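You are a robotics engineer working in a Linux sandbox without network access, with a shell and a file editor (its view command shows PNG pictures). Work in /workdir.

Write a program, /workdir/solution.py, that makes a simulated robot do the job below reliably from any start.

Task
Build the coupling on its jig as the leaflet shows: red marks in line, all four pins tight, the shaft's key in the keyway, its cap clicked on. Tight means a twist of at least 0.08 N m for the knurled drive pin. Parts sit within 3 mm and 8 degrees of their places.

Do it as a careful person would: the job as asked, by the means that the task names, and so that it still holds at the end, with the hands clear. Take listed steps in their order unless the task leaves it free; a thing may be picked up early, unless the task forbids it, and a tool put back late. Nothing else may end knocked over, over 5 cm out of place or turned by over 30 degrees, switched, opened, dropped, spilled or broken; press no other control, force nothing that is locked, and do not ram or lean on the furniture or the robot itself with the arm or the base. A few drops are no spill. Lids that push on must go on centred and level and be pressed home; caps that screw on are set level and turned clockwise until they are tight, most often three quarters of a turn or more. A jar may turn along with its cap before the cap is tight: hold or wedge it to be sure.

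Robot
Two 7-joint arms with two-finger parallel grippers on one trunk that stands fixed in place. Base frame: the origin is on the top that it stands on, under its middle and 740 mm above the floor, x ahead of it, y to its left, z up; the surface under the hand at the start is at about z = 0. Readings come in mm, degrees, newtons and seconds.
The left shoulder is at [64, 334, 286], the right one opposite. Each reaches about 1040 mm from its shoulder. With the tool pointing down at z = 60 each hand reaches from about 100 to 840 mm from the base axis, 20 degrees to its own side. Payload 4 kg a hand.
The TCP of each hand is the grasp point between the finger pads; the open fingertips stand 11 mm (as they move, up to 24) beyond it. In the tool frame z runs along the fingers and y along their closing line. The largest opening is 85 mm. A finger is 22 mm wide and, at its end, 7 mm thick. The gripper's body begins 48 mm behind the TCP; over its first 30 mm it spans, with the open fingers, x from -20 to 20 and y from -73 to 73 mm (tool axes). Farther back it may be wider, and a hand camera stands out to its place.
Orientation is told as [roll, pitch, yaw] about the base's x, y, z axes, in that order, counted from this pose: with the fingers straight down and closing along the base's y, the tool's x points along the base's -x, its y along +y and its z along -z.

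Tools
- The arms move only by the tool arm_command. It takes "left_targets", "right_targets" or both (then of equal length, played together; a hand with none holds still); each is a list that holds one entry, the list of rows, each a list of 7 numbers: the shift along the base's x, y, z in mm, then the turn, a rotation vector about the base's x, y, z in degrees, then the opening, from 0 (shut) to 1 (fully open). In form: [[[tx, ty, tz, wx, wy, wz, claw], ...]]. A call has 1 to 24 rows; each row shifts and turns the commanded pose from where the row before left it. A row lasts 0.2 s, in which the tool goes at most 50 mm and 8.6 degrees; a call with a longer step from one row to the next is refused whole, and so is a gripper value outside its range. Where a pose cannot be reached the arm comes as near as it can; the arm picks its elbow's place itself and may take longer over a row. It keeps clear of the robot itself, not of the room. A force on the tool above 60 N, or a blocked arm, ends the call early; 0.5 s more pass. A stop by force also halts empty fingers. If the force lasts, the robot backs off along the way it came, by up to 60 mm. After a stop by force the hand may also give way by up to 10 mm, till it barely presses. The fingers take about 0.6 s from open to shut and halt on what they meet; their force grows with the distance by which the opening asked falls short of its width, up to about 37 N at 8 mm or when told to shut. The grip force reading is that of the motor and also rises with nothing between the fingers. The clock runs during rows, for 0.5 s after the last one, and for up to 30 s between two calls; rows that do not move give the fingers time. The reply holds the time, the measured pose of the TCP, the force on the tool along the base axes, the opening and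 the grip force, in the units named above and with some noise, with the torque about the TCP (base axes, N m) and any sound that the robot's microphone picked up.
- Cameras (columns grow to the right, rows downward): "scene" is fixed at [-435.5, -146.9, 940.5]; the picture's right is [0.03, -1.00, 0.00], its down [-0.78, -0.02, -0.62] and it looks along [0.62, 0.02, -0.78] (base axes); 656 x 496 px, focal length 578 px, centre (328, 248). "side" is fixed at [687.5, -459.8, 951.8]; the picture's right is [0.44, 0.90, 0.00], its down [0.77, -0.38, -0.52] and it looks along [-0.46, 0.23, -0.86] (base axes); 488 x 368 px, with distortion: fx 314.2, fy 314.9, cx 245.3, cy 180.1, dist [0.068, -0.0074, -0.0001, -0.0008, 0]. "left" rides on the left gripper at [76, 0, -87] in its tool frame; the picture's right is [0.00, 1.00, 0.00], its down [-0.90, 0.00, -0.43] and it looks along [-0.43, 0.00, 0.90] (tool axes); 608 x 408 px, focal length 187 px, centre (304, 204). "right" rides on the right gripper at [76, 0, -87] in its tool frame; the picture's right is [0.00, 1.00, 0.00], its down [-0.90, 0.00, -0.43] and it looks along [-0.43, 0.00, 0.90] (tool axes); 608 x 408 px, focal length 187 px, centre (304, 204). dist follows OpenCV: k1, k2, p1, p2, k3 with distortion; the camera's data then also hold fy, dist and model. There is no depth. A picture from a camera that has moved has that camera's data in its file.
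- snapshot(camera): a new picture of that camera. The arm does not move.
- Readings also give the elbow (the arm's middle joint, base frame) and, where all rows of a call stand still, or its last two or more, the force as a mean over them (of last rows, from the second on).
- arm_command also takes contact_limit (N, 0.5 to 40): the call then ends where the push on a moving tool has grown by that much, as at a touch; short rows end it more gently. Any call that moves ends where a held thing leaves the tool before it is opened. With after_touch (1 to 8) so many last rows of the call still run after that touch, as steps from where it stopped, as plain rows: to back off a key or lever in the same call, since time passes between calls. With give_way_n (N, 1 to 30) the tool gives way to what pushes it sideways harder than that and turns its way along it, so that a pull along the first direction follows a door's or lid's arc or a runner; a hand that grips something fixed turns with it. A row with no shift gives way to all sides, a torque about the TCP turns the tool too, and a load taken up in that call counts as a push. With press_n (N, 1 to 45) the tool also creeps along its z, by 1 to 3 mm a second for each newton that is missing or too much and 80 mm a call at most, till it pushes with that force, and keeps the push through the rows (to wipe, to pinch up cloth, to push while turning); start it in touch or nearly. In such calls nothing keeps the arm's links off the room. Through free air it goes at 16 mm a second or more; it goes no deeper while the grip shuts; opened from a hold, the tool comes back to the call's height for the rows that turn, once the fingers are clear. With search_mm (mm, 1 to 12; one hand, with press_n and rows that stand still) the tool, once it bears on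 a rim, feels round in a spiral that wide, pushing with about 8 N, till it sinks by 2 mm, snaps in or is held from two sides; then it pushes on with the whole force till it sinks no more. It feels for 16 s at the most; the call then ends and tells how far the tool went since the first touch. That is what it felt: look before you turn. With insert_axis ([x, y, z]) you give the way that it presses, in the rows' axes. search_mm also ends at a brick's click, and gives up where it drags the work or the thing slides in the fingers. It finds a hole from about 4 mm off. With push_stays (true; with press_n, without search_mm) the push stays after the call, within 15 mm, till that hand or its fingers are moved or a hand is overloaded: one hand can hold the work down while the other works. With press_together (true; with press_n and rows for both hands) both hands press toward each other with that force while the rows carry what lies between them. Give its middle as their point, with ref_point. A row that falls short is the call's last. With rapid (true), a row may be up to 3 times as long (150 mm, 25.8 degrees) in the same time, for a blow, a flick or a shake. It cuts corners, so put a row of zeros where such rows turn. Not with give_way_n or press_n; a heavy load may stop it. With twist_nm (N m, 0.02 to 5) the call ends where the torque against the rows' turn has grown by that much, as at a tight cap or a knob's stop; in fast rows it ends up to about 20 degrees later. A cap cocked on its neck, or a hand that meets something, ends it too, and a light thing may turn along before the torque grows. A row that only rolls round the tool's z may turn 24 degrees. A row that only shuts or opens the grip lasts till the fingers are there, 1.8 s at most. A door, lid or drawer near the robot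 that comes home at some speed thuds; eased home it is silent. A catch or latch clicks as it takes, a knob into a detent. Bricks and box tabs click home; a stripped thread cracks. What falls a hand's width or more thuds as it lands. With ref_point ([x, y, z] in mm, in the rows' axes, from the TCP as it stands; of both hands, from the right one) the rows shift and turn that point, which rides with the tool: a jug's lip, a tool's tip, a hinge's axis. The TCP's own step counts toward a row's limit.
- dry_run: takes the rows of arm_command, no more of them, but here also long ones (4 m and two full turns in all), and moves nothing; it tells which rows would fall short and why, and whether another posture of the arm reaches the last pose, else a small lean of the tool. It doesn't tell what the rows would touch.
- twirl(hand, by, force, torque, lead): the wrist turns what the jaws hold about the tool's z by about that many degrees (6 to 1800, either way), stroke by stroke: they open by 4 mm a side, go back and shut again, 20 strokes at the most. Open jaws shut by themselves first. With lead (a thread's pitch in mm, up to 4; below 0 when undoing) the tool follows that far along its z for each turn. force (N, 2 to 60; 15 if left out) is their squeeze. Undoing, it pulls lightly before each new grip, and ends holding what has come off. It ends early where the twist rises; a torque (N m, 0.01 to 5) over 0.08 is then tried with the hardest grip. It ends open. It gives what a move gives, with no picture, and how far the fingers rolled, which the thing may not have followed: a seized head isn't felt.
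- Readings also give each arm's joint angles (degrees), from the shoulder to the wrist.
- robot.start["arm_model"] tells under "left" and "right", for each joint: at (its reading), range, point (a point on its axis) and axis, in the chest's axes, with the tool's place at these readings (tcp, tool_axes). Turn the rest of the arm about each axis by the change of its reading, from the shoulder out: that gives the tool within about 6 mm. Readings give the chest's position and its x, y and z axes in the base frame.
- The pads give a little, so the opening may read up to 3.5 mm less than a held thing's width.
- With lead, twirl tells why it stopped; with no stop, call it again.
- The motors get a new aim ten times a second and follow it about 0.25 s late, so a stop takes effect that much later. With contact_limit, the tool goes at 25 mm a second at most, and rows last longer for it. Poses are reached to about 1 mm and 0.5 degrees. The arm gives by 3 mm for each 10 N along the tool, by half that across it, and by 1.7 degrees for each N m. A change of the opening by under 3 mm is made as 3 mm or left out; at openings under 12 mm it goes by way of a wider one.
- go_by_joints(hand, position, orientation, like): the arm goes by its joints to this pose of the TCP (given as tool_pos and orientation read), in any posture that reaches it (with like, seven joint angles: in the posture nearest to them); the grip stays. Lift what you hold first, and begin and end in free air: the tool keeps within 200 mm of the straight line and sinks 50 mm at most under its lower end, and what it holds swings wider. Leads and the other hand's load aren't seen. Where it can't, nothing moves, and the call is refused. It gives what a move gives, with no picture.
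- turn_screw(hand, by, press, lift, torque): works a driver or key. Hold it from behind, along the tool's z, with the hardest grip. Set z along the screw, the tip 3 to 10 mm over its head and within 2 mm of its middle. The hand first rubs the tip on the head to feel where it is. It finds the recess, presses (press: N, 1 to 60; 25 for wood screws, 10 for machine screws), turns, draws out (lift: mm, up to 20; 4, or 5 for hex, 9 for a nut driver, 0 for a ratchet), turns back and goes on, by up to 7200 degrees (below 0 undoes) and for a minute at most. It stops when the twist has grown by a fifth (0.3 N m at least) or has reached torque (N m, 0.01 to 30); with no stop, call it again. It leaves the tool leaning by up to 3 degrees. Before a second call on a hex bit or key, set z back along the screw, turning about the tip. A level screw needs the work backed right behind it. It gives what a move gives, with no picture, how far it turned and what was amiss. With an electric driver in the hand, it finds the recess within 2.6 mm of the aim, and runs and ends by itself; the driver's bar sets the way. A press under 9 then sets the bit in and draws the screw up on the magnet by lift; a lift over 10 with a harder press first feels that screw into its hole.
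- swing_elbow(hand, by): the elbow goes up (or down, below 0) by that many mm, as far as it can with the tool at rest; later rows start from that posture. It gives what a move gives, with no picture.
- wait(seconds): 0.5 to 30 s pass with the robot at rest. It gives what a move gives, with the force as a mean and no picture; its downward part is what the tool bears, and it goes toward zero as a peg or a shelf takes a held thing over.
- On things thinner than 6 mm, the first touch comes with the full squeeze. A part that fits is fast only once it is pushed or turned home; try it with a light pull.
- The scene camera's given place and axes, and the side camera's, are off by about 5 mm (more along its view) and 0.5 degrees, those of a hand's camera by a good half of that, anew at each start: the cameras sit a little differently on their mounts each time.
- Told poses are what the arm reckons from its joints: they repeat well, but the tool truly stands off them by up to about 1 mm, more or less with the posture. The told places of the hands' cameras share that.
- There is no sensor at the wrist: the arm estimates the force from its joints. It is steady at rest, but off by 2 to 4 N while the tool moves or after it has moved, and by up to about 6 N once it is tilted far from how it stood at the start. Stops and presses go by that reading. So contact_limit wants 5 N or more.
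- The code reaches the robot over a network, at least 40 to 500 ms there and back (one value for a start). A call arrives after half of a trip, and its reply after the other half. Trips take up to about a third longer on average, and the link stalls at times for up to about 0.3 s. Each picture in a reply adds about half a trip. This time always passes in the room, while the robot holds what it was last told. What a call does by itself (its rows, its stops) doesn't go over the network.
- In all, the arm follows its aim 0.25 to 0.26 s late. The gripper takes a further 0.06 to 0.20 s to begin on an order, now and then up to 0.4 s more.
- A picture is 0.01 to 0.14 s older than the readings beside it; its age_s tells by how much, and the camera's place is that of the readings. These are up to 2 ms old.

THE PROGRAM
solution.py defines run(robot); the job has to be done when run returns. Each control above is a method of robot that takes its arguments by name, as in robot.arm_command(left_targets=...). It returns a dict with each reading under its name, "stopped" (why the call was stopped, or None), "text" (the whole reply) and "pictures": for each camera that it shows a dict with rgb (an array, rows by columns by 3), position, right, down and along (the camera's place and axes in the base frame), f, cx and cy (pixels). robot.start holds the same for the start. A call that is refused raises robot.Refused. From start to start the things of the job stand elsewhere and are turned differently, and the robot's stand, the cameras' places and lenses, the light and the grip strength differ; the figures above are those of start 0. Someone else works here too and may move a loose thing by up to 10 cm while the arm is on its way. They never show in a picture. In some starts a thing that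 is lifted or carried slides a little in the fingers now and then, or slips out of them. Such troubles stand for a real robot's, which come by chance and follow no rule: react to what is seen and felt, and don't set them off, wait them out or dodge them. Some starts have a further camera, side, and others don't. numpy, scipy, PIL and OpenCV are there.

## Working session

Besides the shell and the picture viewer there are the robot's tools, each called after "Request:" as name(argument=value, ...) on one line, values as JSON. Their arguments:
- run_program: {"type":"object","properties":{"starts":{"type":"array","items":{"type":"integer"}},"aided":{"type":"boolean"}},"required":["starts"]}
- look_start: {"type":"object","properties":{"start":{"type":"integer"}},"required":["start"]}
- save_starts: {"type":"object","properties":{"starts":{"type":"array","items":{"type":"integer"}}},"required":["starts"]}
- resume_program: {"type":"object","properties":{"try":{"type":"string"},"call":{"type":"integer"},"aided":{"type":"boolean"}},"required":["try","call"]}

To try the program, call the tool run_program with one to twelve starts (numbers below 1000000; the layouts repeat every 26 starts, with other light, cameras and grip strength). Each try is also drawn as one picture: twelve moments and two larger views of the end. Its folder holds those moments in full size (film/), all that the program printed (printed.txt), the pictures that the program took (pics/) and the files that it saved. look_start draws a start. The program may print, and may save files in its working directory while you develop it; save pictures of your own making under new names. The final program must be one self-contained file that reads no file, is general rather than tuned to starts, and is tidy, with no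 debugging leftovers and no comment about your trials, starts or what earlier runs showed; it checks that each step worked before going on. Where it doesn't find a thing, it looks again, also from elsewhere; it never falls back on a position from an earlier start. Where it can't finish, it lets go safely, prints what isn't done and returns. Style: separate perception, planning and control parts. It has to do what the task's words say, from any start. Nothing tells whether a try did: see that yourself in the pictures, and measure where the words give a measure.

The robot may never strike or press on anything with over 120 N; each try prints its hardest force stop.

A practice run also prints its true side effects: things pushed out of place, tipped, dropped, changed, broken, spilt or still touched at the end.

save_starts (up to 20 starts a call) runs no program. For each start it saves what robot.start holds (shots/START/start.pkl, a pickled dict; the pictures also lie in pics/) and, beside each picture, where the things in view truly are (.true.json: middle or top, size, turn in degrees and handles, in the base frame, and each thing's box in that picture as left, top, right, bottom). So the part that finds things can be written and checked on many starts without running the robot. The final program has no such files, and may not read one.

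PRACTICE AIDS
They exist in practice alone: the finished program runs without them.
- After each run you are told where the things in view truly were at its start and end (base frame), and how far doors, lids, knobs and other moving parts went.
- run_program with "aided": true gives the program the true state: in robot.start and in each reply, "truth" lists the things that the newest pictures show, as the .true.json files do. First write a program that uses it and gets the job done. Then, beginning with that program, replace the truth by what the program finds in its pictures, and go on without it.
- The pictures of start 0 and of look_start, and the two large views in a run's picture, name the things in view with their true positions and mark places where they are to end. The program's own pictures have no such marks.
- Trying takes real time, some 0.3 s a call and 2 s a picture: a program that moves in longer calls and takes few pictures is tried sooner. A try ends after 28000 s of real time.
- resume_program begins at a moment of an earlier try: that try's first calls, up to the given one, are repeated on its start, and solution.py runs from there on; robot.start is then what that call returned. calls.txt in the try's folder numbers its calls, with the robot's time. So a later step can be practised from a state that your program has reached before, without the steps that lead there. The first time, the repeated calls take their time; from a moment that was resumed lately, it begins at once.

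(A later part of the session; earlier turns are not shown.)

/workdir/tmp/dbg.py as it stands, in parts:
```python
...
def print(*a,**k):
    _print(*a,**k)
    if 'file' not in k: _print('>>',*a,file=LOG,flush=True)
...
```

View /workdir/runs/056_start124/film.png

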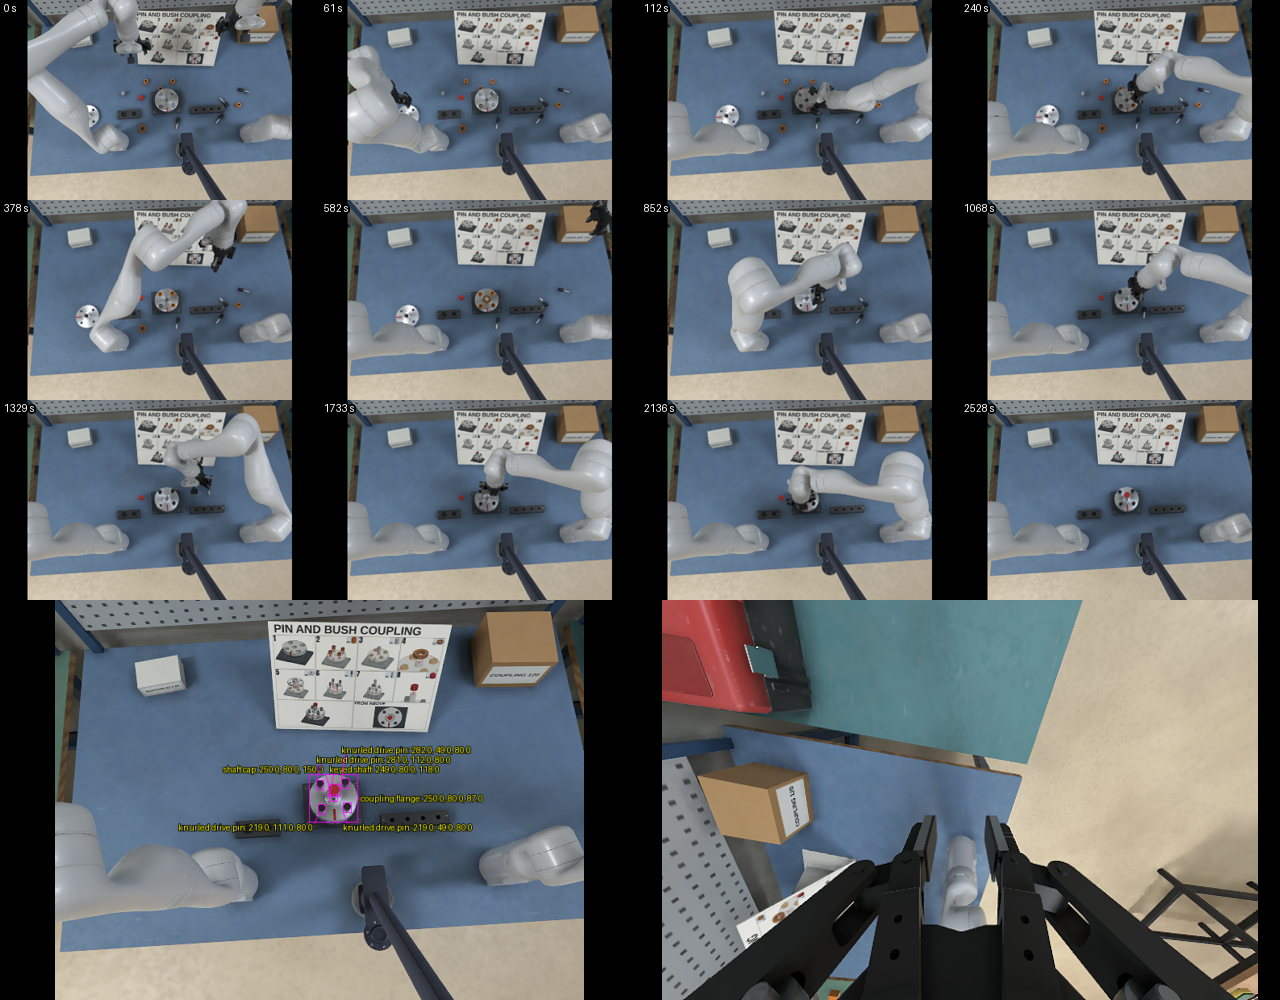

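Request:
run_program(starts=[140,141,142,143,127,130])

```text
start 140: the program ran to its end; ended at 2260 s after 715 calls; force stops 0; side effects: none; picture: runs/057_start140/film.png
truly, at the start (base frame, mm): buffer bush middle [378.0, -126.0, 12.0], turned 108.0 degrees; buffer bush middle [498.0, -213.0, 12.0], turned -58.0 degrees; buffer bush middle [395.0, -484.0, 12.0], turned -40.0 degrees; buffer bush middle [203.0, -338.0, 12.0], turned -152.0 degrees; centring spigot middle [325.0, -48.0, 17.0], turned -34.0 degrees; bronze spacer middle [-27.0, -195.0, 5.0], turned 55.0 degrees; coupling flange middle [38.0, 179.0, 15.0], turned -134.0 degrees; keyed shaft middle [207.0, -36.0, 38.0], turned -113.0 degrees; shaft cap middle [-87.0, -99.0, 9.0], turned 18.0 degrees; knurled drive pin middle [524.0, -329.0, 9.0], turned 99.0 degrees; knurled drive pin middle [319.0, -374.0, 9.0], turned -55.0 degrees; knurled drive pin middle [397.0, -285.0, 9.0], turned -47.0 degrees; knurled drive pin middle [424.0, -262.0, 9.0], turned -48.0 degrees; leaflet middle [534.0, -1.0, 133.0], turned -31.0 degrees
truly, at the end (base frame, mm): buffer bush middle [262.0, -235.0, 58.0], turned 122.0 degrees; buffer bush middle [306.0, -190.0, 58.0], turned 0.0 degrees; buffer bush middle [218.0, -191.0, 58.0], turned 119.0 degrees; buffer bush middle [261.0, -147.0, 58.0], turned -60.0 degrees; centring spigot middle [262.0, -191.0, 63.0], turned -47.0 degrees; bronze spacer middle [262.0, -191.0, 67.0], turned 146.0 degrees; coupling flange middle [262.0, -191.0, 87.0], turned -44.0 degrees; keyed shaft middle [261.0, -192.0, 118.0], turned -43.0 degrees; shaft cap middle [262.0, -191.0, 150.0], turned 78.0 degrees; knurled drive pin middle [218.0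, -191.0, 80.0], turned 35.0 degrees; knurled drive pin middle [261.0, -147.0, 80.0], turned 161.0 degrees; knurled drive pin middle [306.0, -190.0, 80.0], turned -13.0 degrees; knurled drive pin middle [262.0, -235.0, 80.0], turned -42.0 degrees; buffer box middle [219.0, 417.0, 26.0], turned -37.0 degrees
put in pin 1: the right arm was stopped on its way: stopped (right hand): the held thing left the tool; the commanded pose is now the measured one
The pin was found again.
The coupling is built.

start 141: the program ran to its end; ended at 2295 s after 689 calls; force stops 0; side effects: none; picture: runs/057_start141/film.png
truly, at the start (base frame, mm): buffer bush middle [239.0, 366.0, 12.0], turned 160.0 degrees; buffer bush middle [338.0, 166.0, 12.0], turned 100.0 degrees; buffer bush middle [96.0, 236.0, 12.0], turned -107.0 degrees; buffer bush middle [270.0, 46.0, 12.0], turned -168.0 degrees; centring spigot middle [294.0, 226.0, 17.0], turned 80.0 degrees; bronze spacer middle [258.0, 422.0, 5.0], turned 86.0 degrees; coupling flange middle [256.0, 588.0, 15.0], turned -139.0 degrees; keyed shaft middle [30.0, 219.0, 38.0], turned -26.0 degrees; shaft cap middle [213.0, 136.0, 9.0], turned -78.0 degrees; knurled drive pin middle [333.0, 299.0, 9.0], turned -48.0 degrees; knurled drive pin middle [256.0, -155.0, 9.0], turned 40.0 degrees; knurled drive pin middle [49.0, 159.0, 9.0], turned -138.0 degrees; knurled drive pin middle [295.0, 112.0, 9.0], turned 41.0 degrees; leaflet middle [493.0, 179.0, 133.0], turned -84.0 degrees
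truly, at the end (base frame, mm): buffer bush middle [231.0, 262.0, 58.0], turned 105.0 degrees; buffer bush middle [169.0, 199.0, 58.0], turned 105.0 degrees; buffer bush middle [169.0, 261.0, 58.0], turned -132.0 degrees; buffer bush middle [231.0, 200.0, 58.0], turned -165.0 degrees; centring spigot middle [200.0, 230.0, 63.0], turned 74.0 degrees; bronze spacer middle [200.0, 230.0, 67.0], turned 160.0 degrees; coupling flange middle [200.0, 231.0, 87.0], turned -90.0 degrees; keyed shaft middle [199.0, 231.0, 118.0], turned -90.0 degrees; shaft cap middle [200.0, 231.0, 150.0], turned -62.0 degrees; knurled drive pin middle [231.0, 262.0, 80.0], turned 93.0 degrees; knurled drive pin middle [231.0, 200.0, 80.0], turned -90.0 degrees; knurled drive pin middle [169.0, 262.0, 80.0], turned -168.0 degrees; knurled drive pin middle [169.0, 199.0, 80.0], turned -88.0 degrees
The coupling is built.

start 142: the program ran to its end; ended at 2177 s after 629 calls; force stops 0; side effects: none; picture: runs/057_start142/film.png
truly, at the start (base frame, mm): buffer bush middle [627.0, -371.0, 12.0], turned 153.0 degrees; buffer bush middle [569.0, -289.0, 12.0], turned -168.0 degrees; buffer bush middle [495.0, -292.0, 12.0], turned -179.0 degrees; buffer bush middle [478.0, -206.0, 12.0], turned -61.0 degrees; centring spigot middle [156.0, -77.0, 17.0], turned 51.0 degrees; bronze spacer middle [224.0, -118.0, 5.0], turned 114.0 degrees; coupling flange middle [162.0, 63.0, 15.0], turned 117.0 degrees; keyed shaft middle [16.0, -184.0, 38.0], turned 174.0 degrees; shaft cap middle [258.0, -32.0, 9.0], turned 144.0 degrees; knurled drive pin middle [708.0, -459.0, 9.0], turned -32.0 degrees; knurled drive pin middle [301.0, -568.0, 9.0], turned -115.0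 degrees; knurled drive pin middle [353.0, -486.0, 9.0], turned 127.0 degrees; knurled drive pin middle [563.0, -421.0, 9.0], turned -70.0 degrees; leaflet middle [587.0, -58.0, 133.0], turned -34.0 degrees
truly, at the end (base frame, mm): buffer bush middle [289.0, -262.0, 58.0], turned 60.0 degrees; buffer bush middle [332.0, -217.0, 58.0], turned 150.0 degrees; buffer bush middle [376.0, -261.0, 58.0], turned -120.0 degrees; buffer bush middle [333.0, -305.0, 58.0], turned -90.0 degrees; centring spigot middle [332.0, -262.0, 63.0], turned 28.0 degrees; bronze spacer middle [332.0, -262.0, 67.0], turned 52.0 degrees; coupling flange middle [333.0, -262.0, 87.0], turned -44.0 degrees; keyed shaft middle [332.0, -262.0, 118.0], turned -44.0 degrees; shaft cap middle [333.0, -261.0, 150.0], turned 174.0 degrees; knurled drive pin middle [333.0, -306.0, 80.0], turned -85.0 degrees; knurled drive pin middle [332.0, -218.0, 80.0], turned 77.0 degrees; knurled drive pin middle [289.0, -262.0, 80.0], turned 120.0 degrees; knurled drive pin middle [377.0, -261.0, 80.0], turned -2.0 degrees; buffer box middle [290.0, 346.0, 26.0], turned -37.0 degrees
put in the shaft, key in the keyway: the shaft is not where it was
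The shaft was found again.
The coupling is built.

start 143: the program ran to its end; ended at 2112 s after 638 calls; force stops 0; side effects: none; picture: runs/057_start143/film.png
truly, at the start (base frame, mm): buffer bush middle [201.0, -108.0, 12.0], turned 148.0 degrees; buffer bush middle [391.0, -175.0, 12.0], turned 61.0 degrees; buffer bush middle [281.0, -547.0, 12.0], turned -52.0 degrees; buffer bush middle [305.0, -416.0, 12.0], turned -45.0 degrees; centring spigot middle [200.0, -290.0, 17.0], turned 96.0 degrees; bronze spacer middle [325.0, -82.0, 5.0], turned 86.0 degrees; coupling flange middle [199.0, 118.0, 15.0], turned -5.0 degrees; keyed shaft middle [209.0, -357.0, 38.0], turned -63.0 degrees; shaft cap middle [256.0, -142.0, 9.0], turned 139.0 degrees; knurled drive pin middle [258.0, -453.0, 9.0], turned -137.0 degrees; knurled drive pin middle [487.0, -254.0, 9.0], turned -95.0 degrees; knurled drive pin middle [349.0, -570.0, 9.0], turned -20.0 degrees; knurled drive pin middle [540.0, -274.0, 9.0], turned -151.0 degrees; leaflet middle [581.0, -38.0, 133.0], turned -34.0 degrees
truly, at the end (base frame, mm): buffer bush middle [376.0, -261.0, 58.0], turned 30.0 degrees; buffer bush middle [333.0, -306.0, 58.0], turned 60.0 degrees; buffer bush middle [332.0, -218.0, 58.0], turned -89.0 degrees; buffer bush middle [288.0, -262.0, 58.0], turned -31.0 degrees; centring spigot middle [332.0, -262.0, 63.0], turned 127.0 degrees; bronze spacer middle [332.0, -262.0, 67.0], turned 88.0 degrees; coupling flange middle [332.0, -262.0, 87.0], turned -44.0 degrees; keyed shaft middle [331.0, -263.0, 118.0], turned -42.0 degrees; shaft cap middle [332.0, -262.0, 150.0], turned -131.0 degrees; knurled drive pin middle [288.0, -262.0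, 80.0], turned 160.0 degrees; knurled drive pin middle [333.0, -306.0, 80.0], turned -59.0 degrees; knurled drive pin middle [332.0, -218.0, 80.0], turned 108.0 degrees; knurled drive pin middle [376.0, -261.0, 80.0], turned -46.0 degrees; buffer box middle [290.0, 346.0, 26.0], turned -37.0 degrees
The coupling is built.

start 127: the program ran to its end; ended at 2309 s after 729 calls; force stops 0; side effects: none; picture: runs/057_start127/film.png
truly, at the start (base frame, mm): buffer bush middle [529.0, -290.0, 12.0], turned -70.0 degrees; buffer bush middle [268.0, -158.0, 12.0], turned 71.0 degrees; buffer bush middle [444.0, -208.0, 12.0], turned -101.0 degrees; buffer bush middle [487.0, -628.0, 12.0], turned -92.0 degrees; centring spigot middle [156.0, -266.0, 17.0], turned -97.0 degrees; bronze spacer middle [291.0, -100.0, 5.0], turned -56.0 degrees; coupling flange middle [105.0, 125.0, 15.0], turned 12.0 degrees; keyed shaft middle [395.0, -129.0, 38.0], turned 137.0 degrees; shaft cap middle [184.0, -339.0, 9.0], turned 153.0 degrees; knurled drive pin middle [530.0, -427.0, 9.0], turned 8.0 degrees; knurled drive pin middle [333.0, -132.0, 9.0], turned 43.0 degrees; knurled drive pin middle [389.0, -330.0, 14.0], turned -28.0 degrees; knurled drive pin middle [469.0, -351.0, 9.0], turned -70.0 degrees; leaflet middle [525.0, -41.0, 133.0], turned -39.0 degrees
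truly, at the end (base frame, mm): buffer bush middle [332.0, -218.0, 58.0], turned -60.0 degrees; buffer bush middle [376.0, -261.0, 58.0], turned 90.0 degrees; buffer bush middle [332.0, -306.0, 58.0], turned -120.0 degrees; buffer bush middle [288.0, -262.0, 58.0], turned -123.0 degrees; centring spigot middle [332.0, -262.0, 63.0], turned -80.0 degrees; bronze spacer middle [332.0, -262.0, 67.0], turned -39.0 degrees; coupling flange middle [332.0, -262.0, 87.0], turned -45.0 degrees; keyed shaft middle [331.0, -263.0, 118.0], turned -47.0 degrees; shaft cap middle [332.0, -262.0, 150.0], turned -163.0 degrees; knurled drive pin middle [332.0, -306.0, 80.0], turned -66.0 degrees; knurled drive pin middle [288.0, -262.0, 80.0], turned -162.0 degrees; knurled drive pin middle [376.0, -262.0, 80.0], turned -4.0 degrees; knurled drive pin middle [332.0, -218.0, 80.0], turned 122.0 degrees; buffer box middle [290.0, 346.0, 26.0], turned -37.0 degrees
put in bush 4: the right arm was stopped on its way: stopped (right hand): the held thing left the tool; the commanded pose is now the measured one
The bush was found again.
put in pin 1: the right arm was stopped on its way: stopped (right hand): the held thing left the tool; the commanded pose is now the measured one
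The pin was found again.
The coupling is built.

start 130: the program ran to its end; ended at 2226 s after 681 calls; force stops 0; side effects: none; picture: runs/057_start130/film.png
truly, at the start (base frame, mm): buffer bush middle [101.0, -235.0, 12.0], turned 129.0 degrees; buffer bush middle [178.0, -277.0, 12.0], turned 96.0 degrees; buffer bush middle [496.0, -204.0, 12.0], turned 83.0 degrees; buffer bush middle [475.0, -379.0, 12.0], turned -118.0 degrees; centring spigot middle [11.0, -179.0, 17.0], turned 35.0 degrees; bronze spacer middle [243.0, -33.0, 5.0], turned -54.0 degrees; coupling flange middle [-4.0, 194.0, 15.0], turned 73.0 degrees; keyed shaft middle [180.0, -47.0, 38.0], turned 50.0 degrees; shaft cap middle [184.0, 48.0, 9.0], turned 22.0 degrees; knurled drive pin middle [438.0, -160.0, 9.0], turned 92.0 degrees; knurled drive pin middle [190.0, -140.0, 15.0], turned 111.0 degrees; knurled drive pin middle [529.0, -483.0, 9.0], turned 51.0 degrees; knurled drive pin middle [360.0, -299.0, 9.0], turned 156.0 degrees; leaflet middle [531.0, -36.0, 133.0], turned -43.0 degrees
truly, at the end (base frame, mm): buffer bush middle [218.0, -191.0, 58.0], turned 148.0 degrees; buffer bush middle [262.0, -235.0, 58.0], turned 90.0 degrees; buffer bush middle [306.0, -191.0, 58.0], turned 30.0 degrees; buffer bush middle [262.0, -147.0, 58.0], turned -30.0 degrees; bronze spacer middle [262.0, -191.0, 67.0], turned -54.0 degrees; coupling flange middle [262.0, -191.0, 87.0], turned -45.0 degrees; keyed shaft middle [261.0, -192.0, 118.0], turned -48.0 degrees; shaft cap middle [262.0, -191.0, 150.0], turned 112.0 degrees; knurled drive pin middle [306.0, -191.0, 80.0], turned -9.0 degrees; knurled drive pin middle [262.0, -235.0, 80.0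], turned -53.0 degrees; knurled drive pin middle [218.0, -191.0, 80.0], turned 66.0 degrees; knurled drive pin middle [262.0, -147.0, 80.0], turned 81.0 degrees; buffer box middle [219.0, 417.0, 26.0], turned -37.0 degrees
put in bush 4: the hand did not get hold of the bush
put in pin 1: the right arm was stopped on its way: stopped (right hand): the held thing left the tool; the commanded pose is now the measured one
The pin was found again.
The coupling is built.
```

View /workdir/runs/057_start130/film.png

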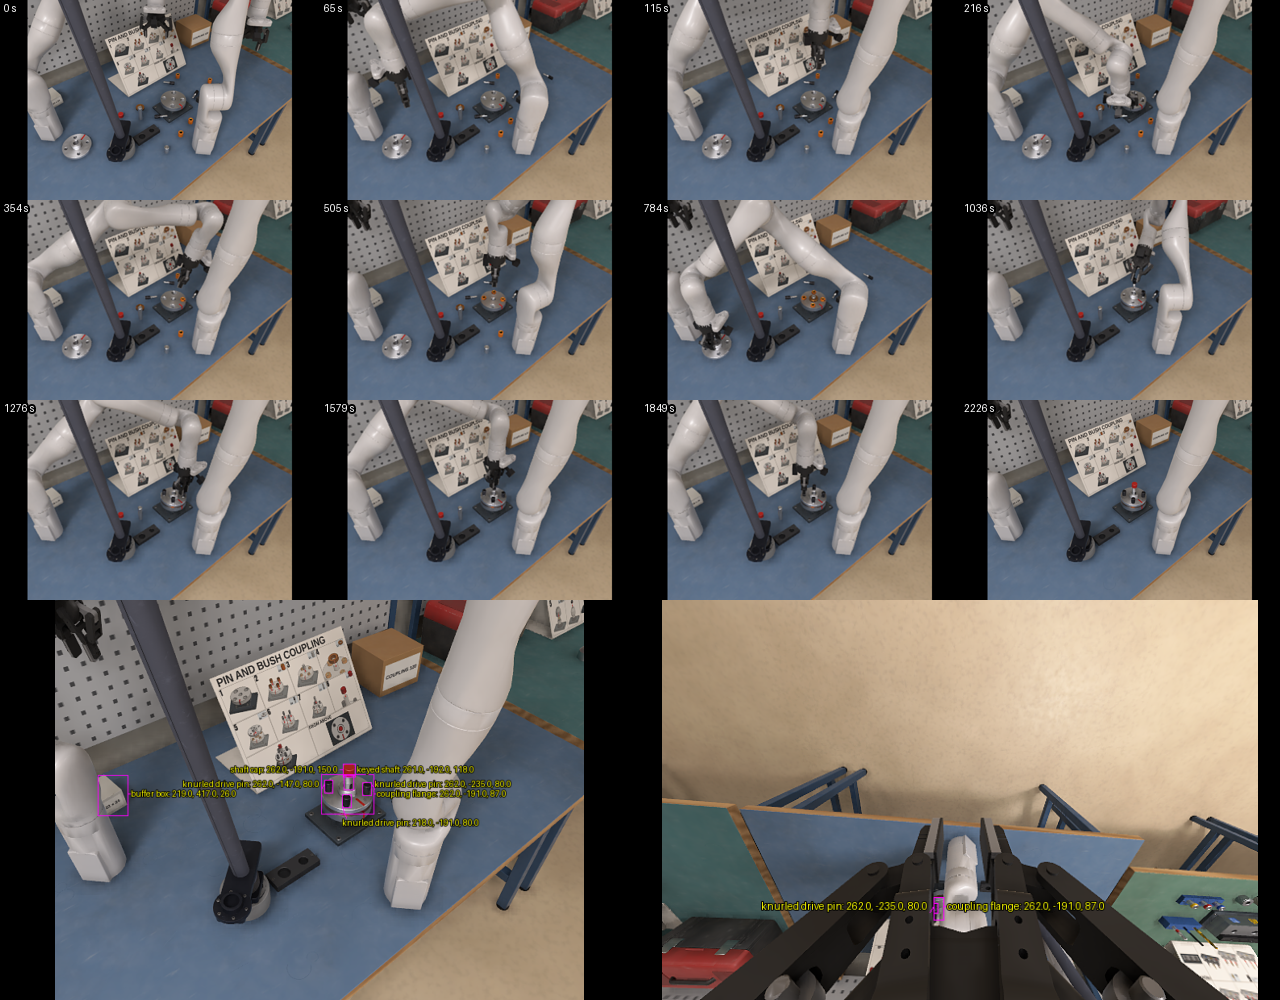

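```bash
cd /workdir && md5sum solution.py && ls runs/057_start130 && grep -n twirl runs/057_start130/calls.txt | sed -n '15,24p' | cut -c1-260; ls runs/057_start130/film; ls runs/057_start130/pics | wc -l
```

```text
f54371302c724b31db1eb09bc87a8828  solution.py
calls.txt
film
film.png
pics
printed.txt
solution.py
478:478 1385.5 s twirl
480:480 1395.3 s twirl
482:482 1405.4 s twirl
484:484 1415.3 s twirl
486:486 1430.1 s twirl
488:488 1443.3 s twirl
495:495 1459.5 s twirl
497:497 1469.3 s twirl
499:499 1479.4 s twirl
501:501 1489.3 s twirl
00_0s.png
01_65s.png
02_115s.png
03_216s.png
04_354s.png
05_505s.png
06_784s.png
07_1036s.png
08_1276s.png
09_1579s.png
10_1849s.png
11_2226s.png
254
```

```bash
cd /workdir && python3 - <<'E'
import glob,re
for f in sorted(glob.glob('runs/05[67]_start*/calls.txt')):
    n=[int(l.split()[0]) for l in open(f) if l.strip().endswith('twirl')]
    groups=[1]
    for a,b in zip(n,n[1:]):
        if b-a>4: groups.append(1)
        else: groups[-1]+=1
    p=open(f.replace('calls','printed')).read()
    print(f.split('/')[1],groups,'tight' in p,'click' in p,p.count('left the tool')+p.count('slipped'))
E
cmp solution.py runs/057_start130/solution.py && cmp solution.py runs/056_start123/solution.py && echo same
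```

```text
056_start120 [19, 20, 19, 19] False False 0
056_start121 [19, 20, 19, 20] False False 0
056_start123 [20, 20, 19, 20] False False 0
056_start124 [20, 19, 20, 19] False False 2
056_start125 [19, 20, 20, 19] False False 5
056_start126 [20, 20, 20, 20] False False 0
057_start127 [19, 19, 20, 20] False False 2
057_start130 [20, 20, 19, 19] False False 1
057_start140 [20, 20, 20, 19] False False 1
057_start141 [20, 20, 20, 20] False False 0
057_start142 [21, 20, 20, 20] False False 0
057_start143 [20, 20, 20, 20] False False 0
same
```

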